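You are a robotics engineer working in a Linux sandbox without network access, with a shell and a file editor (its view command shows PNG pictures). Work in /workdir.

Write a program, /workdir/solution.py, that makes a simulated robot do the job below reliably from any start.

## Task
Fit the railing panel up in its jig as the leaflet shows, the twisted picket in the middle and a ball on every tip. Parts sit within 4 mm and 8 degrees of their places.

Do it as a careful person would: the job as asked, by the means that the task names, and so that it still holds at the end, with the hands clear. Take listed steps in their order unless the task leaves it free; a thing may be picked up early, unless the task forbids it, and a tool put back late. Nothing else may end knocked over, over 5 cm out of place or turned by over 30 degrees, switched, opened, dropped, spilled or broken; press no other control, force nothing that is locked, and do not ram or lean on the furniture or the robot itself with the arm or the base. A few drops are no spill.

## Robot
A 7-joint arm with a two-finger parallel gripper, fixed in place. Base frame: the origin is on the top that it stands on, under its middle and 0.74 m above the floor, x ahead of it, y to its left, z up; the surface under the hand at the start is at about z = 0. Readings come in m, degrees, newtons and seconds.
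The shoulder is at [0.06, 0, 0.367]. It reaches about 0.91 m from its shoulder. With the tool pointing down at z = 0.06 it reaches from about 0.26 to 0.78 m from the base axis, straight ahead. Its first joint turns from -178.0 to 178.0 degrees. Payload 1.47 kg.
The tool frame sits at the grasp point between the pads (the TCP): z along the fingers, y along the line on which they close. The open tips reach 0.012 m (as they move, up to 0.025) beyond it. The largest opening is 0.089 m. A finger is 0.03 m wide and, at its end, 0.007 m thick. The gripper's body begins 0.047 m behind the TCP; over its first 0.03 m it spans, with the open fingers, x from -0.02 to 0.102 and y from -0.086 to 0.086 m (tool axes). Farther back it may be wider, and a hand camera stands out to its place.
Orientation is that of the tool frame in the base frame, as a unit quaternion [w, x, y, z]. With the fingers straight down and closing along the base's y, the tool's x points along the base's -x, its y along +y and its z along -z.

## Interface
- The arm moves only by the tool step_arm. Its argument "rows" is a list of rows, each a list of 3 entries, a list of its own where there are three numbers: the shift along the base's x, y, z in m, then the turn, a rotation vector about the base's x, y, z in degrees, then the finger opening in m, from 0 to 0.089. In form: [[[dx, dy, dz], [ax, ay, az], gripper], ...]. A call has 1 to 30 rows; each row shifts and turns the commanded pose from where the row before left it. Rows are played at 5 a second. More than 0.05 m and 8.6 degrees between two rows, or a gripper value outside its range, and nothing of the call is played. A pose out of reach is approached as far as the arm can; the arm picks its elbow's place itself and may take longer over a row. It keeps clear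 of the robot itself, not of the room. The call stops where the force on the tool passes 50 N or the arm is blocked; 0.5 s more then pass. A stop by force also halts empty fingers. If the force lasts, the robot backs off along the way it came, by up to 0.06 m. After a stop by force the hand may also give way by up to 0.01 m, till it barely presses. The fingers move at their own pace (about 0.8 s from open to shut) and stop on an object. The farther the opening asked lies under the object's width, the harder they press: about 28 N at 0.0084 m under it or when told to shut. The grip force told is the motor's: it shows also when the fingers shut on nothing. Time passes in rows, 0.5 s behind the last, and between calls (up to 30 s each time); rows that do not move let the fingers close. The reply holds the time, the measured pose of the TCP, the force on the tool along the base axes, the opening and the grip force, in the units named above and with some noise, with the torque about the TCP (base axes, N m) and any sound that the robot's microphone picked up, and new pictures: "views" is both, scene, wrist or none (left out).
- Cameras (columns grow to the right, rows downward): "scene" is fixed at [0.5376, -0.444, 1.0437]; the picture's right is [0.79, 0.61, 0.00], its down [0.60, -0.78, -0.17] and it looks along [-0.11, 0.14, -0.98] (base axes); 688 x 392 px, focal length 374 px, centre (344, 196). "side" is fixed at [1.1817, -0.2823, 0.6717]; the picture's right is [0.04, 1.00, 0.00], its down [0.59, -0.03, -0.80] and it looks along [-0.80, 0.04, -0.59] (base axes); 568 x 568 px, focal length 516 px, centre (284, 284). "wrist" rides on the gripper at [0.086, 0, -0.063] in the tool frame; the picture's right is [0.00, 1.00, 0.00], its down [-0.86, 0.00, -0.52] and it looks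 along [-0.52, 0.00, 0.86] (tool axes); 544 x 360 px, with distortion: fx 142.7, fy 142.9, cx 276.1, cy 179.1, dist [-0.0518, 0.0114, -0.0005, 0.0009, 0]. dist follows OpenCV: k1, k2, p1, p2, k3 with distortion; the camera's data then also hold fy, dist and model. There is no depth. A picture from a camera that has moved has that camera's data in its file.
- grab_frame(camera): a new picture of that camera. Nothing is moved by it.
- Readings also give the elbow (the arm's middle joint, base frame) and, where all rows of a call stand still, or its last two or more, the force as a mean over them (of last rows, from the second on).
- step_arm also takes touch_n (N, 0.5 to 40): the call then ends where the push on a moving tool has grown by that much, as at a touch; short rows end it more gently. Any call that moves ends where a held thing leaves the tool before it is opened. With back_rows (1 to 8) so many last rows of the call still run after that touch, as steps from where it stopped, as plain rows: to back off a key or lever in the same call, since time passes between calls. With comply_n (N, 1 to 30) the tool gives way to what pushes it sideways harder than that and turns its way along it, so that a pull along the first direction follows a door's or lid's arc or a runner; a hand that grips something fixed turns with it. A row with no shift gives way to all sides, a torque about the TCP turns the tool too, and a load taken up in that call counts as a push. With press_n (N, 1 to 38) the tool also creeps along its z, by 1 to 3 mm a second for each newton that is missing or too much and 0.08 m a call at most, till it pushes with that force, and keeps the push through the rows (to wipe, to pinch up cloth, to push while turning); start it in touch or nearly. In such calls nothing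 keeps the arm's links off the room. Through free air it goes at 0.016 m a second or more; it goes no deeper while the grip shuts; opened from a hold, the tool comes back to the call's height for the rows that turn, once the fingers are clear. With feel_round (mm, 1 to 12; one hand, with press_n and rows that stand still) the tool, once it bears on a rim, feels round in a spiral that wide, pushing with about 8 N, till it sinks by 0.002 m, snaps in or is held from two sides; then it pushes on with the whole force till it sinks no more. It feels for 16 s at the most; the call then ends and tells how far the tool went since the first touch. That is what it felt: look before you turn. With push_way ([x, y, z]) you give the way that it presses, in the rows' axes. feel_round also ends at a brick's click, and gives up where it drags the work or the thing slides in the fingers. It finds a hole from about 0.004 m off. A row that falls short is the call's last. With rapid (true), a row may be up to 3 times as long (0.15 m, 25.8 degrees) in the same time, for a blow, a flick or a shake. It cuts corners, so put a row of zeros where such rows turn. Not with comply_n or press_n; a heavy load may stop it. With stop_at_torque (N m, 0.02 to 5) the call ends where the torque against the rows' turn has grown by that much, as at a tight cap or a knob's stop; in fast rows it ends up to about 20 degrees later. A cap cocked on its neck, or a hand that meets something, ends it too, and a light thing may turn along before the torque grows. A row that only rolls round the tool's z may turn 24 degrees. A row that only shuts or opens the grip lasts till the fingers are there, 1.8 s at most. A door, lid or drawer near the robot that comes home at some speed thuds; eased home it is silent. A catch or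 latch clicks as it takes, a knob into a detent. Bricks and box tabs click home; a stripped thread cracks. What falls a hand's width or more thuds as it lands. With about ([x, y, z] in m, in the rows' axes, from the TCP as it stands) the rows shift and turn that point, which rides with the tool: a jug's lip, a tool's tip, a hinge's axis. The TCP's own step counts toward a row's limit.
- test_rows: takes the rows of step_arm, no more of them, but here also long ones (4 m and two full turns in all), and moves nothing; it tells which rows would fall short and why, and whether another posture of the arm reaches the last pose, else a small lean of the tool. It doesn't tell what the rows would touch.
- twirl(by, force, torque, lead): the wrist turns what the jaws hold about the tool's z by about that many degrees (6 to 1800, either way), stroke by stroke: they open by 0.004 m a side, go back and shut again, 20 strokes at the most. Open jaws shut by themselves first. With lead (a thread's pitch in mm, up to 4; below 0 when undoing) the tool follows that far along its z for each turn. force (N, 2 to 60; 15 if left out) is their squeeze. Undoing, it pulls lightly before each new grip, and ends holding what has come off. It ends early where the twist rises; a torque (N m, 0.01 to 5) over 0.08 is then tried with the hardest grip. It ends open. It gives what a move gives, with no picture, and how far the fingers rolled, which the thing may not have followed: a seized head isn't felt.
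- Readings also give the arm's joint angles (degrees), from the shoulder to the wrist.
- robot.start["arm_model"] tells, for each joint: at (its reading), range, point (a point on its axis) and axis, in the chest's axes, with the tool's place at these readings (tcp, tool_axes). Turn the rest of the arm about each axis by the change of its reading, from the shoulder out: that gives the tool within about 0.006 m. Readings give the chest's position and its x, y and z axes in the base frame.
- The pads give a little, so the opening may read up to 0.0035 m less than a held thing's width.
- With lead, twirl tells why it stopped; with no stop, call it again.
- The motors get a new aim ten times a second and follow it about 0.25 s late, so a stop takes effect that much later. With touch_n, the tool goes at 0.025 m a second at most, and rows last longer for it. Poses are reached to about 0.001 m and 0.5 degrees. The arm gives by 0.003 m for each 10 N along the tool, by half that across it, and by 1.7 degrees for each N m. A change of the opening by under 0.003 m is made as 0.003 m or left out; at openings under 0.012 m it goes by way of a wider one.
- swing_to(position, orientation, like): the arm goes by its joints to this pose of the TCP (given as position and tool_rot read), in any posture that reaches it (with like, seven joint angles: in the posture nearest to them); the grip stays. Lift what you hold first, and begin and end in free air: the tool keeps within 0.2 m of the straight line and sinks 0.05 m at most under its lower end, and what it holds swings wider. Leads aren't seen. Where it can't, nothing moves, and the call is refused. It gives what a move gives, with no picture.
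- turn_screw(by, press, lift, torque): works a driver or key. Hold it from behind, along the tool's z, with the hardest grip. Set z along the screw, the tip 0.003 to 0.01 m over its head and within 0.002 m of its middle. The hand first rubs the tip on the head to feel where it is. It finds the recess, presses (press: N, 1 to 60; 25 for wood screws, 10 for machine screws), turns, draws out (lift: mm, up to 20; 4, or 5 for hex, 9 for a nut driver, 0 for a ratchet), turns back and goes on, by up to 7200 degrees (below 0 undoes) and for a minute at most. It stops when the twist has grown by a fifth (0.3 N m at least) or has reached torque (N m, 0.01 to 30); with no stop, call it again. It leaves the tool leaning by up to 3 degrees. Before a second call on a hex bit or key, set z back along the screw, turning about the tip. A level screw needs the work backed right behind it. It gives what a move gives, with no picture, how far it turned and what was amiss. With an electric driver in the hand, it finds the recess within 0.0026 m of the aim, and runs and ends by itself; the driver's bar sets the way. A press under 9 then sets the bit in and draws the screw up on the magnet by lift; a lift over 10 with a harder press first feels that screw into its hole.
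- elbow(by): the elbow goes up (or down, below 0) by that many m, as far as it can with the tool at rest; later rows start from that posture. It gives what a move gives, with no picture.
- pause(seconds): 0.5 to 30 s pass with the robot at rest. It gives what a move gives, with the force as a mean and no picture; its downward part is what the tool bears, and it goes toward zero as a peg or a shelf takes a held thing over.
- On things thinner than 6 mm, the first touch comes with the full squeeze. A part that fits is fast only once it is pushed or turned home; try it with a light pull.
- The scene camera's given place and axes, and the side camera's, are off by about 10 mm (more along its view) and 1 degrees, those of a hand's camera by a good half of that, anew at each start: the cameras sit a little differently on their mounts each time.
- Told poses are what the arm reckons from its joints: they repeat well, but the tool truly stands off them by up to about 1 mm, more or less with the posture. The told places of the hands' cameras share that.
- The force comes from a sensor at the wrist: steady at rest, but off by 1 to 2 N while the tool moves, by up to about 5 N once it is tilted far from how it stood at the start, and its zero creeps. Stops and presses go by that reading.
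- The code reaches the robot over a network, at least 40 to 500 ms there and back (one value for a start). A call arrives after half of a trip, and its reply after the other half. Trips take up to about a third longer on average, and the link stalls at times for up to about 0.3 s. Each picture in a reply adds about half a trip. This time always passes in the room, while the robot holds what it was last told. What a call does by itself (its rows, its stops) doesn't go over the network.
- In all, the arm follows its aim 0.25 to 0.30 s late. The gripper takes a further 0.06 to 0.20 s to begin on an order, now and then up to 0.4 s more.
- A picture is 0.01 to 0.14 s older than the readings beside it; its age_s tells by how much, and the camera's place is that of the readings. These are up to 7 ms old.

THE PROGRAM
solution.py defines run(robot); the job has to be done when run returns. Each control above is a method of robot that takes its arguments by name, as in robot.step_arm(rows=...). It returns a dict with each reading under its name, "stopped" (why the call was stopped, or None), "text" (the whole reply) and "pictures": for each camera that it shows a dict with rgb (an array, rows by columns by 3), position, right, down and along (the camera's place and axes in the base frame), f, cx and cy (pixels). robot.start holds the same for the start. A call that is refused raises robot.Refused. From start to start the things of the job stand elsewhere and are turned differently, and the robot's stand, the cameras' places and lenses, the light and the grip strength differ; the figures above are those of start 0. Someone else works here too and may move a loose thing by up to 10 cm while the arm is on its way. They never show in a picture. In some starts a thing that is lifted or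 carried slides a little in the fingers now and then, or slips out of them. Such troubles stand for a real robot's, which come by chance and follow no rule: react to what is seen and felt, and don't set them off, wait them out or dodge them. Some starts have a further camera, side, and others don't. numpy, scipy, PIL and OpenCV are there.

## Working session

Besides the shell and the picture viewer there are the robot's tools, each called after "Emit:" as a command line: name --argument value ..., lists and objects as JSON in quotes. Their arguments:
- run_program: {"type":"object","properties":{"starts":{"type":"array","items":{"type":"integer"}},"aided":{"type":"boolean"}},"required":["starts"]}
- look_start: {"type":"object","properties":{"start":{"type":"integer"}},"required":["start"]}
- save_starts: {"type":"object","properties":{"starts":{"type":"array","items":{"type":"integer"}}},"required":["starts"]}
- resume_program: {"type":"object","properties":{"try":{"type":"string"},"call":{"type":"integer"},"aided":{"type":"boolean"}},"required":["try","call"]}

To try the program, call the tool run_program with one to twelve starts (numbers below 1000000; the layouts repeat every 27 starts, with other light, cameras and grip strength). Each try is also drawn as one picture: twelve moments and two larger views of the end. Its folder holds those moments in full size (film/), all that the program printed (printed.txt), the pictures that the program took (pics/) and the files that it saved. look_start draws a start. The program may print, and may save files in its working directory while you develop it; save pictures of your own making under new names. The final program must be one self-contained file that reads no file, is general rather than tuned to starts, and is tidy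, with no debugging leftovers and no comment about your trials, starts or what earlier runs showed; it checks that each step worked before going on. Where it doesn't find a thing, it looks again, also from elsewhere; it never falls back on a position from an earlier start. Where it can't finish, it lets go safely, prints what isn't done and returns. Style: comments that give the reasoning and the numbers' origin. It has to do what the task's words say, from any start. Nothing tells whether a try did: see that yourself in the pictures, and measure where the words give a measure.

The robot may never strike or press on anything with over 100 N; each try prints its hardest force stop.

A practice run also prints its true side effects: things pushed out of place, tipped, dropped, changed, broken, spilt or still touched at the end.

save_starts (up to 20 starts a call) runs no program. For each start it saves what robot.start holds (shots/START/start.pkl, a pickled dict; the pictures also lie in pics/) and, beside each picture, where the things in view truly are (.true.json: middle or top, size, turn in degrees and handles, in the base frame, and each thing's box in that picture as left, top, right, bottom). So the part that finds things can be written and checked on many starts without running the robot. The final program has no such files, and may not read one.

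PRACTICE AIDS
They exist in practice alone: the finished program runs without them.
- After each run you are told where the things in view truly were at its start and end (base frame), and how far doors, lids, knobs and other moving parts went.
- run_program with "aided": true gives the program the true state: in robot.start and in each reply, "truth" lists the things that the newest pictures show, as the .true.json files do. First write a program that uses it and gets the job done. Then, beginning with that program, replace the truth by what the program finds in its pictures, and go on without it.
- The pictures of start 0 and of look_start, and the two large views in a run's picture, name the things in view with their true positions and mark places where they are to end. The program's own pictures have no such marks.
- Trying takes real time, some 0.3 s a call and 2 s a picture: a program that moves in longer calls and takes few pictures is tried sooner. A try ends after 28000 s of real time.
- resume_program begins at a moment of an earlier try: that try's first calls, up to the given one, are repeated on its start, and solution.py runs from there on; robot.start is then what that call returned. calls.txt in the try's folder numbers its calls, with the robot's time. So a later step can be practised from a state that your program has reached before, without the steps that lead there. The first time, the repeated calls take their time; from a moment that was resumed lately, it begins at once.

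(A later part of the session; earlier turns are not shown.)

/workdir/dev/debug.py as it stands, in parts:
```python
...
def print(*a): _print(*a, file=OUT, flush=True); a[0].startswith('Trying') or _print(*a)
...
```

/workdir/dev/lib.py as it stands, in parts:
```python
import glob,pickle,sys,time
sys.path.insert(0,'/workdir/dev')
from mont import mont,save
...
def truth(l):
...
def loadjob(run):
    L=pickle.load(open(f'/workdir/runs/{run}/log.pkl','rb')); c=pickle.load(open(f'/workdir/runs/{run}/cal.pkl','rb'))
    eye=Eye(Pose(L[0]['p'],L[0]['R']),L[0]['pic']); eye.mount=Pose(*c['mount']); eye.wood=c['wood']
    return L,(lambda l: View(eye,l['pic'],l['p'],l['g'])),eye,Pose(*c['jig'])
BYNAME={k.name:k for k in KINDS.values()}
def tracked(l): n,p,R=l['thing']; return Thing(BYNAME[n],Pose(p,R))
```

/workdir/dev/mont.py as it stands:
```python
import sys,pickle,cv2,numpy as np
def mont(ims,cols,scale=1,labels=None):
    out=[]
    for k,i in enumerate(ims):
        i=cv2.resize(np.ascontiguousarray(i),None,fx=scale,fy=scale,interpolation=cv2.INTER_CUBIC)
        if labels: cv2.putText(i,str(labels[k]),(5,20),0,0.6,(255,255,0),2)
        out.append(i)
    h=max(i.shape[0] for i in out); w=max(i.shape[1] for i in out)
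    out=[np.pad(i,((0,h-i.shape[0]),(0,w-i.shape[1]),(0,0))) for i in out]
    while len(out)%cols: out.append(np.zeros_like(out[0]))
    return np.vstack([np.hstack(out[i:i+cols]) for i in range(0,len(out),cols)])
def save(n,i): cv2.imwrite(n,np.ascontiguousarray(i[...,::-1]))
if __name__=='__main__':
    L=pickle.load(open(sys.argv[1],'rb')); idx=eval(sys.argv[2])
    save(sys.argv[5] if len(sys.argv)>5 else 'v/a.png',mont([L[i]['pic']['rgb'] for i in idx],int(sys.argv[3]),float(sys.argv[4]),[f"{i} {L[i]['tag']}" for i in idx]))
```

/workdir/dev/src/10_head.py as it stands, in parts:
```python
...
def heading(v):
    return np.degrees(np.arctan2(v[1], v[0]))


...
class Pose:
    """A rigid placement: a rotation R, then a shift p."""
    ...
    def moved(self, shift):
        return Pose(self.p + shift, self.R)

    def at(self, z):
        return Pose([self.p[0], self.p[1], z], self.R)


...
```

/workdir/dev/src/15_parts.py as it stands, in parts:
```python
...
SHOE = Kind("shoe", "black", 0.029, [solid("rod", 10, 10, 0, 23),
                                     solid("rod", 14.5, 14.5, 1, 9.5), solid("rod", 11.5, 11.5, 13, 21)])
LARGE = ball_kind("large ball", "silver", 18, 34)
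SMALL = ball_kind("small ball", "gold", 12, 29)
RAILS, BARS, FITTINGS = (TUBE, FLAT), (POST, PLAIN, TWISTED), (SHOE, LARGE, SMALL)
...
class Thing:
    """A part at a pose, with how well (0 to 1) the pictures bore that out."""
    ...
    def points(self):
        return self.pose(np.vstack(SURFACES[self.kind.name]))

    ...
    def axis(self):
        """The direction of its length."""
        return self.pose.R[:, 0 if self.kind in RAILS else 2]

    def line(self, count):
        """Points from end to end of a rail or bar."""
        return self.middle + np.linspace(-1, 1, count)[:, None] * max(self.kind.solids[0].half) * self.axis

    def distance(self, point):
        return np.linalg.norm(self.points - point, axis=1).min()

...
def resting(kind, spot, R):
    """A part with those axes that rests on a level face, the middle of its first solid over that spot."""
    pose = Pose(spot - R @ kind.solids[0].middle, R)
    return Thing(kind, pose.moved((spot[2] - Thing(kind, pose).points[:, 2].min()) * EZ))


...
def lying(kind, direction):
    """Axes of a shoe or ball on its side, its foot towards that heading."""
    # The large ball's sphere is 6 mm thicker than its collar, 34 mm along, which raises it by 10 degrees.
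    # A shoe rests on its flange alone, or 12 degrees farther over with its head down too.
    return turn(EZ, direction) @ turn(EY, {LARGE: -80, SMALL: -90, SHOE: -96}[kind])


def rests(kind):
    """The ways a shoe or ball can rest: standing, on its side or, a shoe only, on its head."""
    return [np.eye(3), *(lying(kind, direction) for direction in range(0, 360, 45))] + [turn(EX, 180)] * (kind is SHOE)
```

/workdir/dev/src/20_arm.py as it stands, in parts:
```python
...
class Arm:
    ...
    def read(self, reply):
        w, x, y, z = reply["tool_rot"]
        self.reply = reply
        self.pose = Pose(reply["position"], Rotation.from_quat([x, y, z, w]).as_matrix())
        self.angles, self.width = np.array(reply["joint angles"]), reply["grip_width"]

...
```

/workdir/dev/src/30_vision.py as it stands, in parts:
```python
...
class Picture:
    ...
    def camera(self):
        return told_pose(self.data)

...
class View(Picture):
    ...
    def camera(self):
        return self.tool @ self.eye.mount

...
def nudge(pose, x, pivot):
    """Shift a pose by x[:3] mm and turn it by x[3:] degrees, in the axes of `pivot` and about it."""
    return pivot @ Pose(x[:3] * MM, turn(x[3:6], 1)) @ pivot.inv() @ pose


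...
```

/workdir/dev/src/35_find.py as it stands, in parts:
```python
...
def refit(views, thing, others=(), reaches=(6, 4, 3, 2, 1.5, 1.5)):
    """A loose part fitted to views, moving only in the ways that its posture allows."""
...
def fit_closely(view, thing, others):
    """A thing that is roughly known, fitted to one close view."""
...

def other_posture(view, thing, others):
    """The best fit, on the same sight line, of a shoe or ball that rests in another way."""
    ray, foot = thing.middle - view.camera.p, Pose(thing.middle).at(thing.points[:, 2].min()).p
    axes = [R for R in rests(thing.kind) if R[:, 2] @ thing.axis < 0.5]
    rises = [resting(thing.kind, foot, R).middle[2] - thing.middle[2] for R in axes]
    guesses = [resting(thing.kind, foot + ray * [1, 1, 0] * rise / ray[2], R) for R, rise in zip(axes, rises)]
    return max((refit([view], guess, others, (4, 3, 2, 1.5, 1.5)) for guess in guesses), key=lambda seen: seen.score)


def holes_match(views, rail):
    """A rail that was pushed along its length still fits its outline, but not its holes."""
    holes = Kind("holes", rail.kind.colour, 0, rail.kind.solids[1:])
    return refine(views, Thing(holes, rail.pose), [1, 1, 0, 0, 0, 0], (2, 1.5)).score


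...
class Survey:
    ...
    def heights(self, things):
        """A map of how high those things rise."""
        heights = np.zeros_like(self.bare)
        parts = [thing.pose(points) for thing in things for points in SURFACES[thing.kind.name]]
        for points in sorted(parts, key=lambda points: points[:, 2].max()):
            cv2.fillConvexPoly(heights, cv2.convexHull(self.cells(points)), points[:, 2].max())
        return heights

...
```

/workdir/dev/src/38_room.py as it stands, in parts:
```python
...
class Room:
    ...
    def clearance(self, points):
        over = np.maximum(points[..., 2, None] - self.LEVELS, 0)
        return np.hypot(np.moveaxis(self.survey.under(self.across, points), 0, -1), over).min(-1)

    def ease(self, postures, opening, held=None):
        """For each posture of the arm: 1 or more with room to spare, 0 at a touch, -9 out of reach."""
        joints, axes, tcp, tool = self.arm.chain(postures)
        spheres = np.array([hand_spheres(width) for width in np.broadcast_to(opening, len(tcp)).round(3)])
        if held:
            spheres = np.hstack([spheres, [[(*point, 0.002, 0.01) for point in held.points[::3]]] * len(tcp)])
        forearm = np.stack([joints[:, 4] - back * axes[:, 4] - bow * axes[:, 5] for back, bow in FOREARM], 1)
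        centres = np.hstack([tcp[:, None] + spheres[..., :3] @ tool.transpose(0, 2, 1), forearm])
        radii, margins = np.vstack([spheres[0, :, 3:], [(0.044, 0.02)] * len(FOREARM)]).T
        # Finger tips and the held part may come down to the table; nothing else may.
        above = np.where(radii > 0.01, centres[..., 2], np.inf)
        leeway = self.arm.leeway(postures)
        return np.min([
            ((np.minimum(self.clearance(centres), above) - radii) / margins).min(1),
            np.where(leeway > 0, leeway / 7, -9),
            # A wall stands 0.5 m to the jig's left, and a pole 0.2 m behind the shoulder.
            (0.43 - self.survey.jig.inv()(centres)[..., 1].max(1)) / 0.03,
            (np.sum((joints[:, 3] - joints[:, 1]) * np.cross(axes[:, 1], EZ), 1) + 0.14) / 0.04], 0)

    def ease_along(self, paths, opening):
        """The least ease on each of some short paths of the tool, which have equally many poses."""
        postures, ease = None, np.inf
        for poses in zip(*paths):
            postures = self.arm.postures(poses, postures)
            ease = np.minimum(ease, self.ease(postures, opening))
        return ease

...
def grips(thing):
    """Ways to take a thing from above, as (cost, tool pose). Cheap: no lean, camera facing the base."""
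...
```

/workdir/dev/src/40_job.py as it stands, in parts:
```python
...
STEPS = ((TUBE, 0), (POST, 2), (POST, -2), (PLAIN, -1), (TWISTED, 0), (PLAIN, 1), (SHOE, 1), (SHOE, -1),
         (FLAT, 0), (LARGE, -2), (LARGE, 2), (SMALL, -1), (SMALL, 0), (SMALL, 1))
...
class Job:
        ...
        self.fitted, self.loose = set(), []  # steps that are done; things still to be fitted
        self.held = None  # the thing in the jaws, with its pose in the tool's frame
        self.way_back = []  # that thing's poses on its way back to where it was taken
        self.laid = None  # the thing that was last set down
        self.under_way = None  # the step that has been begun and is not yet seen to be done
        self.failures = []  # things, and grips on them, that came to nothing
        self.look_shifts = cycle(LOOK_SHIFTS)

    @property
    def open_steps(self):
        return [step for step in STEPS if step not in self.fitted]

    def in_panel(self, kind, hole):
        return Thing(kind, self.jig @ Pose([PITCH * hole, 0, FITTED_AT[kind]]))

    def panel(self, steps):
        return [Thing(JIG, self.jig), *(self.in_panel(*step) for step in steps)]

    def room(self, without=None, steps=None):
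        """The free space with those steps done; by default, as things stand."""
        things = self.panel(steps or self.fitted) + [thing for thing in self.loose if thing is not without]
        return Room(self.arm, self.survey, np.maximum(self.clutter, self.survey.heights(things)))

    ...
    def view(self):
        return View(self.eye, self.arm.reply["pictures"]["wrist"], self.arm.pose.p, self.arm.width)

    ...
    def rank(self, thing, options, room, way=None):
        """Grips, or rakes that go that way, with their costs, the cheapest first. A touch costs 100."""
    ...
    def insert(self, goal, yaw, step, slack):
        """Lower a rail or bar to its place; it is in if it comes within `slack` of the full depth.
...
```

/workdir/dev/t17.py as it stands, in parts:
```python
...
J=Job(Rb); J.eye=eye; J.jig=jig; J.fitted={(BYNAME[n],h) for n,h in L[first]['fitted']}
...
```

```bash
cd /workdir/dev && export OMP_NUM_THREADS=1 && python3 - <<'E'
import sys; sys.path.insert(0,'/workdir/dev'); from ed import *
# the table counts for everything in transit
sub(R,'''    def ease(self, postures, opening, held=None):
        """For each posture of the arm: 1 or more with room to spare, 0 at a touch, -9 out of reach."""''',
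'''    def ease(self, postures, opening, held=None, landing=False):
        """For each posture of the arm: 1 or more with room to spare, 0 at a touch, -9 out of reach."""''')
sub(R,'''        # Finger tips and the held part may come down to the table; nothing else may.
        above = np.where(radii > 0.01, centres[..., 2], np.inf)''','''        # Only the finger tips may come down to the table, and only to take or leave something.
        above = np.where((radii < 0.01) & landing, np.inf, centres[..., 2])''')
sub(R,"self.ease(postures, opening))","self.ease(postures, opening, landing=True))")
sub(F,'''    return max((refit([view], guess, others, (4, 3, 2, 1.5, 1.5)) for guess in guesses), key=lambda seen: seen.score)
''','''    if not thing.on_end:  # Collar and sphere look much alike, so it may lie end for end.
        guesses += [Thing(thing.kind, nudge(thing.pose, 180 * np.eye(6)[5], Pose(thing.line(2).mean(0))))]
    return max((refit([view], guess, others, (4, 3, 2, 1.5, 1.5)) for guess in guesses), key=lambda seen: seen.score)
''')
E
cat > t51.py <<'E'
from lib import *
L,mk,eye,jig=loadjob('039_start102')
d=lambda t:'%s z%.2f h%.0f %.2f'%((t.middle*1000).round(),t.pose.R[2,2],heading(t.axis),t.score)
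for i,l in enumerate(L):
    if 'thing' in l and l['thing'][0] in('small ball','large ball','shoe') and i>125:
        v=mk(l); t=tracked(l); s=fit_closely(v,t,[]); r=other_posture(v,s,[])
        c=s.pose([0,0,{SHOE:.0115,LARGE:.026,SMALL:.0205}[s.kind]]); r2=refit([v],Thing(s.kind,nudge(s.pose,180*np.eye(6)[5],Pose(c))),[],(4,3,2,1.5,1.5))
        tr=min(truth(l),key=lambda x:np.linalg.norm(x.t['centre']-c))
        print(i,d(s),'| rival',d(r),'| flip',d(r2),'| err',((c-tr.t['centre'])*1000).round(),tr.t['tilt'])
E
python3 t51.py | head -70
```

```text
132 [ 558. -112.   12.] z0.00 h89 1.00 | rival [ 558. -120.   29.] z1.00 h0 0.61 | flip [ 558. -134.   12.] z0.00 h-91 0.74 | err [-1.  0.  0.] 90
133 [ 558. -112.   12.] z0.00 h90 0.97 | rival [ 558. -126.   29.] z1.00 h0 0.45 | flip [ 557. -134.   12.] z0.00 h-92 0.67 | err [-1.  1.  0.] 90
134 [ 558. -112.   12.] z0.00 h89 0.93 | rival [ 558. -112.   12.] z0.00 h169 0.46 | flip [ 558. -130.   12.] z0.00 h-91 0.41 | err [-1.  1.  0.] 90
135 [ 469. -106.   12.] z0.00 h31 0.98 | rival [ 471. -105.   29.] z1.00 h0 0.45 | flip [ 449. -118.   12.] z0.00 h-149 0.89 | err [-2. -0.  0.] 90
136 [ 470. -105.   12.] z0.00 h30 1.00 | rival [ 476. -102.   29.] z1.00 h0 0.39 | flip [ 451. -117.   12.] z0.00 h-151 0.71 | err [-1.  0.  0.] 90
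137 [ 471. -105.   12.] z0.00 h31 0.88 | rival [ 471. -105.   12.] z0.00 h-37 0.53 | flip [ 453. -116.   12.] z0.00 h-150 0.51 | err [-1.  1.  0.] 90
146 [503. -83.  13.] z0.00 h30 1.00 | rival [510. -79.  30.] z1.00 h0 0.40 | flip [484. -94.  13.] z0.00 h-150 0.89 | err [0. 2. 1.] 90
147 [503. -84.  13.] z0.00 h30 0.98 | rival [503. -84.  13.] z0.00 h-36 0.36 | flip [483. -96.  13.] z0.00 h-148 0.73 | err [-0.  1.  1.] 90
148 [503. -85.  13.] z0.00 h30 0.97 | rival [503. -85.  13.] z0.00 h-36 0.50 | flip [488. -93.  13.] z0.00 h-150 0.54 | err [-1.  0.  1.] 90
149 [469. -85.  12.] z-0.00 h30 0.98 | rival [470. -84.  29.] z1.00 h0 0.45 | flip [449. -97.  12.] z-0.00 h-150 0.82 | err [-1.  1.  0.] 90
150 [470. -85.  12.] z-0.00 h30 1.00 | rival [476. -81.  29.] z1.00 h0 0.43 | flip [451. -95.  12.] z-0.00 h-151 0.69 | err [-1.  1.  0.] 90
151 [470. -84.  12.] z-0.00 h30 0.86 | rival [470. -84.  12.] z0.00 h-37 0.53 | flip [452. -95.  12.] z-0.00 h-152 0.47 | err [-0.  2.  0.] 90
152 [490. -62.  29.] z1.00 h-171 1.00 | rival [482. -61.  12.] z0.00 h-178 0.50 | flip [490. -62.  29.] z1.00 h9 1.00 | err [-0.  1.  1.] 0
153 [490. -63.  29.] z1.00 h-171 1.00 | rival [473. -62.  12.] z0.00 h179 0.47 | flip [490. -63.  29.] z1.00 h9 1.00 | err [-0.  0.  1.] 0
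154 [488. -63.  29.] z1.00 h-171 0.96 | rival [466. -58.  12.] z0.00 h95 0.37 | flip [488. -63.  29.] z1.00 h9 0.96 | err [-2.  0.  1.] 0
157 [ 721. -205.   29.] z1.00 h0 1.00 | rival [ 713. -203.   12.] z0.00 h177 0.47 | flip [ 721. -205.   29.] z1.00 h0 1.00 | err [1. 1. 1.] 0
158 [ 720. -205.   29.] z1.00 h0 1.00 | rival [ 704. -201.   12.] z0.00 h169 0.57 | flip [ 720. -205.   29.] z1.00 h0 1.00 | err [-0.  1.  1.] 0
159 [ 719. -205.   29.] z1.00 h0 0.92 | rival [ 694. -196.   12.] z0.00 h159 0.46 | flip [ 719. -205.   29.] z1.00 h0 0.92 | err [-1.  1.  1.] 0
162 [ 776. -233.   29.] z1.00 h0 1.00 | rival [ 774. -232.   12.] z0.00 h160 0.48 | flip [ 776. -233.   29.] z1.00 h0 1.00 | err [0. 1. 1.] 0
163 [ 776. -234.   29.] z1.00 h0 1.00 | rival [ 771. -230.   12.] z0.00 h167 0.45 | flip [ 776. -234.   29.] z1.00 h0 1.00 | err [-0.  0.  1.] 0
164 [ 776. -234.   29.] z1.00 h0 0.96 | rival [ 764. -227.   12.] z0.00 h-114 0.40 | flip [ 776. -234.   29.] z1.00 h0 0.98 | err [-0.  0.  1.] 0
176 [ 612. -102.   13.] z0.00 h-76 0.98 | rival [ 613. -107.   30.] z1.00 h0 0.49 | flip [607. -80.  13.] z0.00 h104 0.77 | err [0. 0. 1.] 90
177 [ 612. -102.   13.] z0.00 h-76 0.99 | rival [ 612. -102.   13.] z0.00 h-9 0.39 | flip [606. -78.  13.] z0.00 h104 0.66 | err [0. 1. 1.] 90
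178 [ 612. -100.   13.] z0.00 h-75 0.94 | rival [ 612. -100.   13.] z0.00 h-12 0.52 | flip [608. -84.  13.] z0.00 h104 0.41 | err [-0.  2.  1.] 90
179 [ 588. -144.   12.] z0.00 h60 0.98 | rival [ 589. -143.   29.] z1.00 h0 0.49 | flip [ 577. -164.   12.] z0.00 h-120 0.84 | err [-1. -0.  0.] 90
180 [ 589. -144.   12.] z0.00 h59 1.00 | rival [ 589. -143.   12.] z0.00 h128 0.39 | flip [ 578. -162.   12.] z0.00 h-122 0.74 | err [-0.  0.  0.] 90
181 [ 589. -143.   12.] z0.00 h60 0.89 | rival [ 589. -143.   12.] z0.00 h-51 0.54 | flip [ 579. -161.   12.] z0.00 h-123 0.53 | err [-0.  0.  0.] 90
182 [ 614. -126.   29.] z1.00 h32 0.48 | rival [ 605. -125.   12.] z0.00 h-146 0.76 | flip [ 614. -126.   29.] z1.00 h-148 0.52 | err [-1. -7.  9.] 90
183 [ 604. -124.   12.] z0.00 h-147 0.77 | rival [ 610. -120.   29.] z1.00 h0 0.65 | flip [ 622. -112.   12.] z0.00 h32 1.00 | err [-4. -0.  0.] 90
184 [ 603. -125.   12.] z0.00 h-142 0.74 | rival [ 612. -119.   29.] z1.00 h0 0.62 | flip [ 622. -113.   12.] z0.00 h32 0.98 | err [-6. -1.  0.] 90
185 [ 601. -127.   12.] z0.00 h-144 0.66 | rival [ 620. -115.   30.] z1.00 h0 0.57 | flip [ 621. -115.   12.] z0.00 h31 0.96 | err [-7. -3.  0.] 90
186 [ 669. -145.   12.] z0.00 h148 0.79 | rival [ 662. -141.   29.] z1.00 h0 0.51 | flip [ 688. -157.   12.] z0.00 h-30 0.97 | err [-4.  4.  0.] 90
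187 [ 668. -146.   12.] z0.00 h150 0.65 | rival [ 663. -142.   29.] z1.00 h0 0.50 | flip [ 688. -157.   12.] z0.00 h-30 0.98 | err [-4.  3.  0.] 90
188 [ 668. -146.   12.] z0.00 h151 0.46 | rival [ 666. -145.   29.] z1.00 h0 0.45 | flip [ 688. -157.   12.] z0.00 h-29 0.86 | err [-4.  3. -0.] 90
189 [ 609. -131.   29.] z1.00 h30 0.54 | rival [ 600. -130.   12.] z0.00 h-151 0.84 | flip [ 608. -131.   29.] z1.00 h-150 0.54 | err [-2. -6.  9.] 90
190 [ 613. -119.   29.] z1.00 h30 0.48 | rival [ 600. -117.   12.] z0.00 h171 0.41 | flip [ 613. -119.   29.] z1.00 h-150 0.48 | err [2. 6. 9.] 90
202 [ 619. -118.   13.] z0.00 h30 0.98 | rival [ 618. -118.   13.] z0.00 h-180 0.36 | flip [ 599. -129.   13.] z0.00 h-150 0.85 | err [0. 2. 1.] 90
203 [ 618. -118.   13.] z0.00 h30 0.98 | rival [ 618. -118.   13.] z0.00 h-44 0.37 | flip [ 598. -130.   13.] z0.00 h-148 0.68 | err [-0.  2.  1.] 90
204 [ 618. -119.   13.] z0.00 h30 0.86 | rival [ 618. -119.   13.] z0.00 h-78 0.40 | flip [ 603. -128.   13.] z0.00 h-150 0.50 | err [-1.  0.  1.] 90
216 [ 621. -118.   13.] z0.00 h30 0.98 | rival [ 621. -118.   13.] z0.00 h-36 0.39 | flip [ 601. -129.   13.] z0.00 h-153 0.81 | err [0. 2. 1.] 90
217 [ 620. -119.   13.] z0.00 h30 0.99 | rival [ 620. -119.   13.] z0.00 h-39 0.38 | flip [ 600. -131.   13.] z0.00 h-148 0.67 | err [-0.  1.  1.] 90
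218 [ 619. -119.   13.] z0.00 h31 0.82 | rival [ 620. -119.   13.] z0.00 h-36 0.46 | flip [ 605. -128.   13.] z0.00 h-150 0.56 | err [-1.  0.  1.] 90
219 [ 589. -144.   12.] z0.00 h61 0.98 | rival [ 589. -144.   12.] z0.00 h-8 0.40 | flip [ 578. -164.   12.] z0.00 h-119 0.79 | err [-1. -0.  0.] 90
220 [ 589. -143.   12.] z0.00 h60 1.00 | rival [ 589. -143.   12.] z0.00 h-6 0.38 | flip [ 578. -162.   12.] z0.00 h-119 0.68 | err [-1.  0.  0.] 90
221 [ 590. -143.   12.] z0.00 h61 0.85 | rival [ 590. -143.   12.] z0.00 h-50 0.54 | flip [ 579. -161.   12.] z0.00 h-121 0.53 | err [-1.  1.  0.] 90
222 [ 614. -129.   29.] z1.00 h-154 0.55 | rival [ 606. -127.   12.] z0.00 h-151 0.75 | flip [ 614. -129.   29.] z1.00 h26 0.55 | err [-3. -7.  9.] 90
223 [ 606. -127.   12.] z0.00 h-153 0.77 | rival [ 612. -123.   29.] z1.00 h0 0.67 | flip [ 625. -117.   12.] z0.00 h29 1.00 | err [-4. -1.  0.] 90
224 [ 605. -128.   12.] z0.00 h-145 0.78 | rival [ 615. -123.   29.] z1.00 h0 0.54 | flip [ 624. -117.   12.] z0.00 h29 1.00 | err [-5. -1.  0.] 90
225 [ 603. -129.   12.] z0.00 h-146 0.68 | rival [ 619. -121.   29.] z1.00 h0 0.55 | flip [ 624. -118.   12.] z0.00 h29 0.97 | err [-7. -3.  0.] 90
226 [ 671. -144.   12.] z0.00 h153 0.80 | rival [ 665. -140.   29.] z1.00 h0 0.54 | flip [ 691. -154.   12.] z0.00 h-29 0.97 | err [-5.  2.  0.] 90
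227 [ 671. -144.   12.] z0.00 h152 0.69 | rival [ 666. -140.   29.] z1.00 h0 0.54 | flip [ 690. -154.   12.] z0.00 h-29 0.98 | err [-5.  2. -0.] 90
228 [ 670. -143.   12.] z0.00 h151 0.52 | rival [ 668. -142.   29.] z1.00 h0 0.42 | flip [ 690. -154.   12.] z0.00 h-29 0.86 | err [-5.  3. -0.] 90
229 [ 613. -118.   29.] z1.00 h89 0.57 | rival [ 603. -110.   12.] z0.00 h67 0.35 | flip [ 613. -118.   29.] z1.00 h-91 0.58 | err [4. 6. 9.] 90
230 [ 611. -118.   29.] z1.00 h89 0.45 | rival [ 597. -118.   12.] z0.00 h176 0.43 | flip [ 610. -118.   29.] z1.00 h-91 0.45 | err [2. 6. 9.] 90
242 [ 617. -117.   13.] z0.00 h30 0.98 | rival [ 617. -117.   13.] z0.00 h73 0.45 | flip [ 597. -128.   13.] z0.00 h-150 0.84 | err [0. 1. 1.] 90
243 [ 617. -118.   13.] z0.00 h30 0.99 | rival [ 617. -118.   13.] z0.00 h97 0.38 | flip [ 596. -130.   13.] z0.00 h-145 0.72 | err [0. 1. 1.] 90
244 [ 616. -119.   13.] z0.00 h30 0.84 | rival [ 616. -119.   13.] z0.00 h-35 0.42 | flip [ 601. -127.   13.] z0.00 h-151 0.56 | err [-0.  0.  1.] 90
245 [ 589. -144.   12.] z0.00 h61 0.97 | rival [ 589. -142.   29.] z1.00 h0 0.55 | flip [ 578. -164.   12.] z0.00 h-118 0.77 | err [-1. -0.  0.] 90
246 [ 589. -143.   12.] z0.00 h61 1.00 | rival [ 589. -143.   12.] z0.00 h129 0.39 | flip [ 578. -162.   12.] z0.00 h-119 0.71 | err [-1.  0.  0.] 90
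247 [ 589. -143.   12.] z0.00 h61 0.85 | rival [ 589. -143.   12.] z0.00 h-8 0.55 | flip [ 579. -161.   12.] z0.00 h-120 0.48 | err [-1.  1.  0.] 90
248 [ 613. -117.   29.] z1.00 h33 0.56 | rival [ 609. -113.   12.] z0.00 h57 0.41 | flip [ 613. -117.   29.] z1.00 h-147 0.55 | err [4. 7. 9.] 90
249 [ 610. -117.   29.] z1.00 h33 0.44 | rival [ 598. -115.   12.] z0.00 h171 0.47 | flip [ 610. -117.   29.] z1.00 h-147 0.45 | err [1. 7. 9.] 90
261 [ 617. -117.   13.] z0.00 h30 0.97 | rival [ 617. -117.   13.] z0.00 h-179 0.39 | flip [ 597. -128.   13.] z0.00 h-150 0.81 | err [1. 3. 1.] 90
262 [ 617. -118.   13.] z0.00 h31 0.99 | rival [ 617. -118.   13.] z0.00 h-38 0.36 | flip [ 596. -130.   13.] z0.00 h-147 0.63 | err [0. 2. 1.] 90
263 [ 616. -119.   13.] z0.00 h31 0.82 | rival [ 615. -119.   13.] z0.00 h180 0.38 | flip [ 601. -128.   13.] z0.00 h-150 0.55 | err [-1.  0.  1.] 90
264 [ 589. -144.   12.] z-0.00 h61 0.98 | rival [ 589. -144.   12.] z0.00 h-6 0.39 | flip [ 578. -165.   12.] z-0.00 h-118 0.76 | err [-1.  0.  0.] 90
265 [ 590. -143.   12.] z-0.00 h61 1.00 | rival [ 590. -143.   12.] z0.00 h130 0.38 | flip [ 579. -163.   12.] z-0.00 h-115 0.71 | err [-1.  1.  0.] 90
266 [ 590. -143.   12.] z-0.00 h61 0.86 | rival [ 590. -143.   12.] z0.00 h166 0.51 | flip [ 580. -161.   12.] z-0.00 h-120 0.52 | err [-0.  2.  0.] 90
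267 [ 613. -129.   29.] z1.00 h-143 0.57 | rival [ 604. -128.   12.] z0.00 h-149 0.84 | flip [ 613. -129.   29.] z1.00 h37 0.57 | err [-2. -7.  9.] 90
268 [ 604. -127.   12.] z0.00 h-150 0.81 | rival [ 610. -123.   29.] z1.00 h0 0.67 | flip [ 623. -116.   12.] z0.00 h30 1.00 | err [-4. -1.  0.] 90
```

```bash
cd /workdir/dev && export OMP_NUM_THREADS=1 && python3 - <<'E'
import sys; sys.path.insert(0,'/workdir/dev'); from ed import *
cut(F,'def other_posture(','def holes_match(','''def other_posture(view, thing, others):
    """The best fit of a shoe or ball that rests in another way than it seemed to."""
    foot, guesses = Pose(thing.middle).at(thing.points[:, 2].min()).p, []
    for guess in (resting(thing.kind, foot, R) for R in rests(thing.kind) if R[:, 2] @ thing.axis < 0.5):
        # On the same sight line lies either its sphere or, as the collar looks much the same, its bulk.
        for seen, own in ((thing.middle, guess.middle), (thing.bulk, guess.bulk)):
            ray = seen - view.camera.p
            guesses.append(Thing(thing.kind, guess.pose.moved(seen - own + ray * (own[2] - seen[2]) / ray[2])))
    return max((refit([view], guess, others) for guess in guesses), key=lambda found: found.score)


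''')
sub(P,'''    @property
    def upright(self):''','''    @property
    def bulk(self):
        """The middle of the box round it."""
        return (self.points.min(0) + self.points.max(0)) / 2

    @property
    def upright(self):''')
E
sed -n '/^def other_posture/,/^def is_in_place/p' src/35_find.py
cat > t51.py <<'E'
from lib import *
d=lambda t:'%s z%.2f h%.0f %.2f'%((t.middle*1000).round(),t.pose.R[2,2],heading(t.axis),t.score)
for run in sys.argv[1:]:
  L,mk,eye,jig=loadjob(run); worst=[]; t0=time.time(); n=0
  for i,l in enumerate(L):
    if 'thing' in l and l['thing'][0] in('small ball','large ball','shoe') and l['tag']=='approach':
        v=mk(l); t=tracked(l); oth=[Thing(BYNAME[n_],Pose(p,R)) for n_,p,R in l['loose']]; oth=[o for o in oth if o.distance(t.middle)<.1]
        s=fit_closely(v,t,oth); r=other_posture(v,s,oth); n+=1
        c=s.pose([0,0,{SHOE:.0115,LARGE:.026,SMALL:.0205}[s.kind]])
        tr=min(truth(l),key=lambda x:np.linalg.norm(x.t['centre']-c)); e=np.linalg.norm(c-tr.t['centre'])
        if e>.003 or r.score>s.score-.03: print(run,i,s.kind.name,d(s),'| rival',d(r),'| err',((c-tr.t['centre'])*1000).round(),tr.t['tilt'],'MARGIN %.2f'%(r.score-s.score))
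  print(run,n,'views %.1f s each'%((time.time()-t0)/n))
E
python3 t51.py 039_start102 039_start103 039_start97 039_start95 | cut -c1-190
```

```text
def other_posture(view, thing, others):
    """The best fit of a shoe or ball that rests in another way than it seemed to."""
    foot, guesses = Pose(thing.middle).at(thing.points[:, 2].min()).p, []
    for guess in (resting(thing.kind, foot, R) for R in rests(thing.kind) if R[:, 2] @ thing.axis < 0.5):
        # On the same sight line lies either its sphere or, as the collar looks much the same, its bulk.
        for seen, own in ((thing.middle, guess.middle), (thing.bulk, guess.bulk)):
            ray = seen - view.camera.p
            guesses.append(Thing(thing.kind, guess.pose.moved(seen - own + ray * (own[2] - seen[2]) / ray[2])))
    return max((refit([view], guess, others) for guess in guesses), key=lambda found: found.score)


def holes_match(views, rail):
    """A rail that was pushed along its length still fits its outline, but not its holes."""
    holes = Kind("holes", rail.kind.colour, 0, rail.kind.solids[1:])
    return refine(views, Thing(holes, rail.pose), [1, 1, 0, 0, 0, 0], (2, 1.5)).score


def is_in_place(view, thing, others):
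039_start102 43 shoe [ 721. -484.   11.] z1.00 h0 1.00 | rival [ 719. -482.   11.] z-1.00 h-90 1.00 | err [ 1.  0. -1.] 0 MARGIN 0.00
039_start102 44 shoe [ 720. -484.   11.] z1.00 h0 1.00 | rival [ 720. -484.   11.] z-1.00 h-90 1.00 | err [ 0.  0. -1.] 0 MARGIN 0.00
039_start102 54 shoe [ 703. -473.   11.] z1.00 h0 1.00 | rival [ 703. -473.   11.] z-1.00 h-90 1.00 | err [ 1.  1. -1.] 0 MARGIN 0.00
039_start102 55 shoe [ 703. -473.   11.] z1.00 h0 1.00 | rival [ 704. -474.   11.] z-1.00 h-90 1.00 | err [ 1.  1. -1.] 0 MARGIN 0.00
039_start102 96 shoe [ 513. -361.   12.] z1.00 h0 1.00 | rival [ 517. -364.   11.] z-1.00 h-90 1.00 | err [ 0.  1. -0.] 0 MARGIN 0.00
039_start102 101 shoe [ 660. -357.   12.] z1.00 h0 1.00 | rival [ 662. -360.   12.] z-1.00 h-90 1.00 | err [ 1.  0. -0.] 0 MARGIN 0.00
039_start102 182 small ball [ 614. -126.   29.] z1.00 h32 0.48 | rival [ 623. -113.   12.] z0.00 h33 0.97 | err [-1. -7.  9.] 90 MARGIN 0.48
039_start102 183 small ball [ 604. -124.   12.] z0.00 h-147 0.77 | rival [ 622. -112.   12.] z0.00 h32 1.00 | err [-4. -0.  0.] 90 MARGIN 0.23
039_start102 184 small ball [ 603. -125.   12.] z0.00 h-142 0.74 | rival [ 622. -113.   12.] z0.00 h32 0.98 | err [-6. -1.  0.] 90 MARGIN 0.25
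039_start102 186 small ball [ 669. -145.   12.] z0.00 h148 0.79 | rival [ 688. -157.   12.] z0.00 h-30 0.97 | err [-4.  4.  0.] 90 MARGIN 0.18
039_start102 187 small ball [ 668. -146.   12.] z0.00 h150 0.65 | rival [ 688. -157.   12.] z0.00 h-29 0.98 | err [-4.  3.  0.] 90 MARGIN 0.34
039_start102 189 small ball [ 609. -131.   29.] z1.00 h30 0.54 | rival [ 619. -119.   12.] z0.00 h30 1.00 | err [-2. -6.  9.] 90 MARGIN 0.46
039_start102 190 small ball [ 613. -119.   29.] z1.00 h30 0.48 | rival [ 618. -120.   12.] z0.00 h31 1.00 | err [2. 6. 9.] 90 MARGIN 0.52
039_start102 219 small ball [ 589. -144.   12.] z0.00 h61 0.98 | rival [ 589. -144.   12.] z0.00 h61 0.98 | err [-1. -0.  0.] 90 MARGIN 0.00
039_start102 222 small ball [ 614. -129.   29.] z1.00 h-154 0.55 | rival [ 625. -117.   12.] z0.00 h29 0.98 | err [-3. -7.  9.] 90 MARGIN 0.44
039_start102 223 small ball [ 606. -127.   12.] z0.00 h-153 0.77 | rival [ 625. -117.   12.] z0.00 h29 1.00 | err [-4. -1.  0.] 90 MARGIN 0.23
039_start102 224 small ball [ 605. -128.   12.] z0.00 h-145 0.78 | rival [ 624. -117.   12.] z0.00 h29 1.00 | err [-5. -1.  0.] 90 MARGIN 0.22
039_start102 226 small ball [ 671. -144.   12.] z0.00 h153 0.80 | rival [ 691. -154.   12.] z0.00 h-29 0.97 | err [-5.  2.  0.] 90 MARGIN 0.16
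039_start102 227 small ball [ 671. -144.   12.] z0.00 h152 0.69 | rival [ 690. -154.   12.] z0.00 h-29 0.98 | err [-5.  2. -0.] 90 MARGIN 0.29
039_start102 229 small ball [ 613. -118.   29.] z1.00 h89 0.57 | rival [ 617. -119.   12.] z0.00 h30 1.00 | err [4. 6. 9.] 90 MARGIN 0.43
039_start102 230 small ball [ 611. -118.   29.] z1.00 h89 0.45 | rival [ 616. -119.   12.] z0.00 h31 1.00 | err [2. 6. 9.] 90 MARGIN 0.55
039_start102 242 small ball [ 617. -117.   13.] z0.00 h30 0.98 | rival [ 617. -117.   13.] z0.00 h30 0.98 | err [0. 1. 1.] 90 MARGIN 0.00
039_start102 245 small ball [ 589. -144.   12.] z0.00 h61 0.97 | rival [ 589. -144.   12.] z0.00 h61 0.97 | err [-1. -0.  0.] 90 MARGIN 0.00
039_start102 248 small ball [ 613. -117.   29.] z1.00 h33 0.56 | rival [ 617. -118.   12.] z0.00 h31 1.00 | err [4. 7. 9.] 90 MARGIN 0.44
039_start102 249 small ball [ 610. -117.   29.] z1.00 h33 0.44 | rival [ 616. -119.   12.] z0.00 h32 0.97 | err [1. 7. 9.] 90 MARGIN 0.53
039_start102 264 small ball [ 589. -144.   12.] z-0.00 h61 0.98 | rival [ 589. -144.   12.] z0.00 h61 0.98 | err [-1.  0.  0.] 90 MARGIN 0.00
039_start102 267 small ball [ 613. -129.   29.] z1.00 h-143 0.57 | rival [ 623. -117.   12.] z0.00 h30 1.00 | err [-2. -7.  9.] 90 MARGIN 0.43
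039_start102 268 small ball [ 604. -127.   12.] z0.00 h-150 0.81 | rival [ 623. -116.   12.] z0.00 h30 1.00 | err [-4. -1.  0.] 90 MARGIN 0.19
039_start102 269 small ball [ 603. -128.   12.] z0.00 h-146 0.63 | rival [ 622. -117.   12.] z0.00 h30 0.98 | err [-5. -1.  0.] 90 MARGIN 0.35
039_start102 271 small ball [ 671. -143.   12.] z-0.00 h151 0.80 | rival [ 691. -154.   12.] z0.00 h-30 0.97 | err [-5.  3.  0.] 90 MARGIN 0.17
039_start102 272 small ball [ 671. -144.   12.] z-0.00 h152 0.65 | rival [ 690. -154.   12.] z0.00 h-29 0.98 | err [-5.  3.  0.] 90 MARGIN 0.34
039_start102 274 small ball [ 606. -126.   29.] z1.00 h-131 0.53 | rival [ 615. -114.   12.] z0.00 h30 1.00 | err [-2. -7.  9.] 90 MARGIN 0.47
039_start102 275 small ball [ 596. -124.   12.] z0.00 h-151 0.82 | rival [ 615. -113.   12.] z0.00 h29 1.00 | err [-4. -1.  0.] 90 MARGIN 0.18
039_start102 276 small ball [ 595. -125.   12.] z0.00 h-145 0.79 | rival [ 615. -114.   12.] z0.00 h29 0.98 | err [-6. -1.  0.] 90 MARGIN 0.20
039_start102 295 small ball [ 613. -126.   29.] z1.00 h-156 0.33 | rival [ 624. -115.   12.] z0.00 h31 0.97 | err [-3. -6.  9.] 90 MARGIN 0.63
039_start102 296 small ball [ 617. -128.   29.] z1.00 h-156 0.34 | rival [ 623. -115.   12.] z0.00 h30 0.97 | err [ 1. -8.  9.] 90 MARGIN 0.63
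039_start102 308 small ball [ 623. -114.   13.] z0.00 h30 0.98 | rival [ 623. -114.   13.] z0.00 h30 0.98 | err [0. 2. 1.] 90 MARGIN 0.00
039_start102 311 small ball [ 589. -144.   12.] z-0.00 h60 1.00 | rival [ 589. -144.   12.] z0.00 h60 1.00 | err [-1. -0.  0.] 90 MARGIN 0.00
039_start102 314 small ball [ 611. -124.   29.] z1.00 h-145 0.42 | rival [ 623. -114.   12.] z0.00 h31 0.98 | err [-5. -4.  9.] 90 MARGIN 0.56
039_start102 315 small ball [ 604. -125.   12.] z0.00 h-149 0.82 | rival [ 623. -114.   12.] z0.00 h30 1.00 | err [-5. -1.  0.] 90 MARGIN 0.18
039_start102 316 small ball [ 603. -126.   12.] z0.00 h-144 0.78 | rival [ 623. -115.   12.] z0.00 h30 0.98 | err [-6. -1.  0.] 90 MARGIN 0.20
039_start102 318 small ball [ 671. -143.   12.] z-0.00 h151 0.78 | rival [ 690. -154.   12.] z0.00 h-30 0.97 | err [-5.  3.  0.] 90 MARGIN 0.18
039_start102 319 small ball [ 670. -143.   12.] z-0.00 h151 0.63 | rival [ 690. -154.   12.] z0.00 h-30 0.97 | err [-5.  3.  0.] 90 MARGIN 0.34
039_start102 321 small ball [ 606. -122.   29.] z1.00 h-170 0.36 | rival [ 617. -115.   12.] z0.00 h30 1.00 | err [-3. -2.  9.] 90 MARGIN 0.64
039_start102 322 small ball [ 598. -125.   12.] z0.00 h-152 0.76 | rival [ 617. -115.   12.] z0.00 h29 0.98 | err [-4. -1.  0.] 90 MARGIN 0.23
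039_start102 323 small ball [ 597. -127.   12.] z0.00 h-145 0.79 | rival [ 616. -115.   12.] z0.00 h29 1.00 | err [-5. -2.  0.] 90 MARGIN 0.21
039_start102 325 small ball [ 670. -144.   12.] z-0.00 h151 0.81 | rival [ 690. -155.   12.] z0.00 h-29 0.97 | err [-5.  3.  0.] 90 MARGIN 0.15
039_start102 326 small ball [ 670. -145.   12.] z-0.00 h152 0.68 | rival [ 689. -155.   12.] z0.00 h-29 0.98 | err [-4.  2. -0.] 90 MARGIN 0.31
039_start102 98 views 0.2 s each
039_start103 30 large ball [ 647. -308.   35.] z1.00 h0 0.86 | rival [ 641. -305.   19.] z0.17 h-5 0.74 | err [-4. -0.  1.] 0 MARGIN -0.13
039_start103 31 large ball [ 647. -309.   35.] z1.00 h0 0.86 | rival [ 639. -301.   19.] z0.17 h3 0.78 | err [-4. -1.  1.] 0 MARGIN -0.08
039_start103 36 shoe [ 759. -359.   11.] z1.00 h0 1.00 | rival [ 760. -359.   11.] z-1.00 h-90 1.00 | err [ 0.  0. -1.] 0 MARGIN 0.00
039_start103 37 shoe [ 759. -359.   11.] z1.00 h0 1.00 | rival [ 761. -360.   11.] z-1.00 h-90 1.00 | err [-0.  0. -1.] 0 MARGIN 0.00
039_start103 47 shoe [ 759. -359.   11.] z1.00 h0 1.00 | rival [ 759. -359.   11.] z-1.00 h-90 1.00 | err [ 1.  0. -1.] 0 MARGIN 0.00
039_start103 48 shoe [ 758. -359.   11.] z1.00 h0 1.00 | rival [ 760. -360.   11.] z-1.00 h-90 1.00 | err [ 0.  0. -1.] 0 MARGIN 0.00
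039_start103 76 shoe [ 512. -165.   11.] z1.00 h0 1.00 | rival [ 516. -166.   11.] z-1.00 h-90 1.00 | err [ 1.  0. -1.] 0 MARGIN 0.00
039_start103 81 shoe [ 639. -386.   11.] z1.00 h0 1.00 | rival [ 642. -388.   11.] z-1.00 h-90 1.00 | err [ 1. -0. -1.] 0 MARGIN 0.00
039_start103 12 views 0.3 s each
039_start97 19 shoe [ 657. -263.   11.] z1.00 h0 1.00 | rival [ 660. -265.   11.] z-1.00 h-90 1.00 | err [ 0.  0. -1.] 0 MARGIN 0.00
039_start97 22 shoe [ 729. -463.   11.] z1.00 h0 1.00 | rival [ 727. -461.   11.] z-1.00 h-90 1.00 | err [-0. -1. -1.] 0 MARGIN 0.00
039_start97 23 shoe [ 728. -462.   11.] z1.00 h0 1.00 | rival [ 727. -462.   11.] z-1.00 h-90 1.00 | err [-1. -0. -1.] 0 MARGIN 0.00
039_start97 50 shoe [ 532. -364.   12.] z1.00 h0 1.00 | rival [ 535. -366.   11.] z-1.00 h-90 1.00 | err [ 1.  0. -0.] 0 MARGIN 0.00
039_start97 51 shoe [ 531. -364.   12.] z1.00 h0 0.05 | rival [ 533. -363.   14.] z-0.10 h125 0.07 | err [-49.  22.  -0.] 0 MARGIN 0.02
039_start97 60 shoe [ 550. -163.   12.] z1.00 h0 1.00 | rival [ 554. -163.   11.] z-1.00 h-90 1.00 | err [ 0.  1. -0.] 0 MARGIN 0.00
039_start97 65 shoe [ 581. -386.   10.] z1.00 h0 1.00 | rival [ 584. -388.   10.] z-1.00 h-90 1.00 | err [ 1.  0. -2.] 0 MARGIN 0.00
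039_start97 20 views 0.3 s each
039_start95 20 large ball [ 648. -302.   34.] z1.00 h0 0.76 | rival [ 637. -295.   18.] z0.17 h8 0.79 | err [-3. -0.  0.] 0 MARGIN 0.03
039_start95 22 shoe [ 799. -272.   11.] z1.00 h0 1.00 | rival [ 799. -272.   11.] z-1.00 h-90 1.00 | err [-0.  0. -1.] 0 MARGIN 0.00
039_start95 23 shoe [ 798. -272.   11.] z1.00 h0 0.98 | rival [ 800. -273.   11.] z-1.00 h-90 0.96 | err [-1.  0. -1.] 0 MARGIN -0.03
039_start95 50 shoe [ 590. -165.   11.] z1.00 h0 0.89 | rival [ 594. -167.   11.] z-1.00 h-90 0.98 | err [ 0. -0. -1.] 0 MARGIN 0.09
039_start95 55 shoe [ 667. -395.   11.] z1.00 h0 1.00 | rival [ 669. -397.   11.] z-1.00 h-90 1.00 | err [-0.  0. -1.] 0 MARGIN 0.00
039_start95 18 views 0.3 s each
```

```bash
cd /workdir/dev && export OMP_NUM_THREADS=1 && grep -n "landing" src/38_room.py && sed -n '/    def ways_to_rake/,/^def top_grip/p;/^def rakes/,/^def slanted_grips/p' src/38_room.py && sed -n '/    def clear_round/,/    def take_stock/p' src/40_job.py
```

```text
43:    def ease(self, postures, opening, held=None, landing=False):
53:        above = np.where((radii < 0.01) & landing, np.inf, centres[..., 2])
67:            ease = np.minimum(ease, self.ease(postures, opening, landing=True))
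    def ways_to_rake(self, thing):
        """Directions in which a long thing can be drawn towards open table, the most promising first."""
        line, along = thing.line(15), unit(thing.axis * [1, 1, 0])

        def merit(way):
            blocked = np.mean(self.clearance(np.array([line + k * RAKE * way for k in (0.3, 0.65, 1)])) < 0.001)
            return np.minimum(self.clearance((line + RAKE * way) * [1, 1, 0]), 0.08).mean() - 0.3 * blocked

        ways = [turn(EZ, angle) @ along for angle in range(0, 360, 90)]
        return sorted((way for way in ways if merit(way) > merit(0 * way) + 0.005), key=merit, reverse=True)


def top_grip(thing, R, gap=0.0015):
def rakes(thing, way):
    """Where to set the shut fingers down to draw a long thing that way: behind it, or else on top of it."""
    points, options = thing.points - thing.middle, []
    half_height = np.max(points @ np.cross(thing.axis, unit(np.cross(EZ, thing.axis))))
    behind = [0, np.max(points @ way) + 0.004] if abs(way @ thing.axis) < 0.5 else [0]
    for shift, back, yaw, lean in product((0, -0.04, 0.04, -0.07, 0.07), behind, range(0, 360, 90), (0, -20, 20, 35, 50)):
        R = hand(heading(way) + yaw, lean)
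        # The corner of the tips that is lowest, or else foremost.
        corner = min((R @ [x, y, tip_reach(0)] for x in (-0.015, 0.015) for y in (-0.007, 0.007)),
                     key=lambda corner: corner @ (EZ - 0.01 * way))
        spot = thing.middle + shift * thing.axis + half_height * EZ - back * way
        options.append((0.5 * abs(lean) + 400 * abs(shift) + 25 * (not back), Pose(spot - corner, R)))
    return options


def slanted_grips(thing):
    def clear_round(self, thing):
        """Move away the nearest part that hems a thing in. Returns False if there is none to move."""
        for other in sorted(self.loose, key=lambda other: thing.distance(other.middle)):
            if other is not thing and other.kind in FITTINGS and thing.distance(other.middle) < 0.1:
                cost, pose = self.choose_grip(other)
                if cost < 100:
                    self.fetch(other, pose)
                    self.set_down(avoid=thing)
                    return True
        return False

    def advance(self):
        """Handle one part. Returns False if the part that is due cannot be found."""
        kind, awkward = self.open_steps[0][0], []
        if len(self.fitted) == 1:
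            # Once the bars stand, the arm cannot reach low over them: fetch far fittings nearer now.
            awkward = [thing for thing in self.loose if thing.kind in FITTINGS
                       and not (thing.upright and self.is_handy(thing, self.room(thing, STEPS)))]
        thing = min(awkward, key=lambda thing: np.hypot(*thing.middle[:2])) if awkward else self.find(kind)
        if not thing:
            return False
        cost, pose = self.choose_grip(thing)
        if cost + 40 * self.failures_on(thing) > 110 and not (thing.kind in BARS and thing.on_end):
            if thing.kind not in FITTINGS and self.rake(thing) or self.clear_round(thing):
                return True
        if not pose:
            self.failures.append((thing, Pose()))
            self.loose.remove(thing)
            raise Mishap(f"the {thing.kind.name} is out of reach")
        self.fetch(thing, pose)
        if awkward or not can_fit(self.held):
            self.set_down()
        else:
            self.fit()
        return True

    def take_stock(self):
```

```bash
cd /workdir/dev && export OMP_NUM_THREADS=1 && cat > t52.py <<'E'
# map of where a fallen fitting has no grip: t52.py RUN view N
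import sys; a=sys.argv[1:]; sys.argv=['x',a[0],a[1]]
exec(open('t17.py').read())
import matplotlib; matplotlib.use('Agg'); import matplotlib.pyplot as plt
rng=np.random.default_rng(0); base=[t for t in J.loose if t.kind in RAILS]; res=[]
J.fitted=set(STEPS[:int(a[3])]); J.loose=base if int(a[3])<9 else []; room=J.room()
while len(res)<int(a[2]):
    p=np.array([rng.uniform(.2,.88),rng.uniform(-.5,-.05),0]); kind=SHOE if int(a[3])<9 else (LARGE,SMALL)[rng.integers(2)]
    t=resting(kind,p,lying(kind,rng.uniform(0,360)))
    if room.clearance(t.points*[1,1,0]).min()<.001 or np.hypot(*p[:2])>.9: continue
    c=J.rank(t,grips(t),room)[0][0]; res.append((*p[:2],c,heading(t.axis)))
res=np.array(res); print('cost<110: %.2f  <200: %.2f'%((res[:,2]<110).mean(),(res[:,2]<200).mean()))
h=np.maximum(J.clutter,J.survey.heights(J.panel(J.fitted)+J.loose)); g=J.survey.grid
plt.figure(figsize=(11,7)); plt.pcolormesh(g[...,0],g[...,1],np.minimum(h,.1),cmap='Greys',vmax=.15)
for x,y,c,hd in res: plt.arrow(x,y,.01*np.cos(np.radians(hd)),.01*np.sin(np.radians(hd)),color='g' if c<110 else 'orange' if c<200 else 'r',width=.002)
plt.axis('equal'); plt.xlim(.1,.95); plt.ylim(-.6,.05); plt.tight_layout(); plt.savefig(a[4],dpi=80)
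E
(python3 t52.py 039_start103 6 300 7 /tmp/a.png | tail -1 &  python3 t52.py 039_start102 6 300 12 /tmp/b.png | tail -1; wait); python3 -c "
import cv2,numpy as np; cv2.imwrite('/tmp/a.png',np.vstack([cv2.imread('/tmp/a.png'),cv2.imread('/tmp/b.png')]))"
```

```text
23s new: end p[ 170 -325   98] 0.95; plain[ 171 -275   95] 0.90; end p[ 171 -375   99] 0.86; twist[ 170 -224   95] 0.70; plain[ 170 -175   95] 0.69; flat [ 512 -448   16](z0.84 h1) 0.83; tube [ 420 -348   10] 0.81; shoe[ 760 -359   11] 1.00; shoe[ 639 -386   11] 1.00; small[ 696 -225   29] 1.00; large[ 651 -309   35] 0.95; small[ 607 -157   29] 0.95; small[ 562 -166   29] 0.95; large[ 784 -269   34] 0.91
UNSEEN plain picket [0.17, -0.174, 0.094] 0.0 0Traceback (most recent call last):
  File "/workdir/dev/t52.py", line 4, in <module>
    import matplotlib; matplotlib.use('Agg'); import matplotlib.pyplot as plt
    ^^^^^^^^^^^^^^^^^
ModuleNotFoundError: No module named 'matplotlib'
Traceback (most recent call last):
  File "/workdir/dev/t52.py", line 4, in <module>
    import matplotlib; matplotlib.use('Agg'); import matplotlib.pyplot as plt
    ^^^^^^^^^^^^^^^^^
ModuleNotFoundError: No module named 'matplotlib'
[ WARN:0@0.020] global loadsave.cpp:275 findDecoder imread_('/tmp/b.png'): can't open/read file: check file path/integrity
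Traceback (most recent call last):
  File "<string>", line 2, in <module>
    import cv2,numpy as np; cv2.imwrite('/tmp/a.png',np.vstack([cv2.imread('/tmp/a.png'),cv2.imread('/tmp/b.png')]))
                                                     ~~~~~~~~~^^^^^^^^^^^^^^^^^^^^^^^^^^^^^^^^^^^^^^^^^^^^^^^^^^^^^
ValueError: all the input arrays must have same number of dimensions, but the array at index 0 has 3 dimension(s) and the array at index 1 has 2 dimension(s)
```

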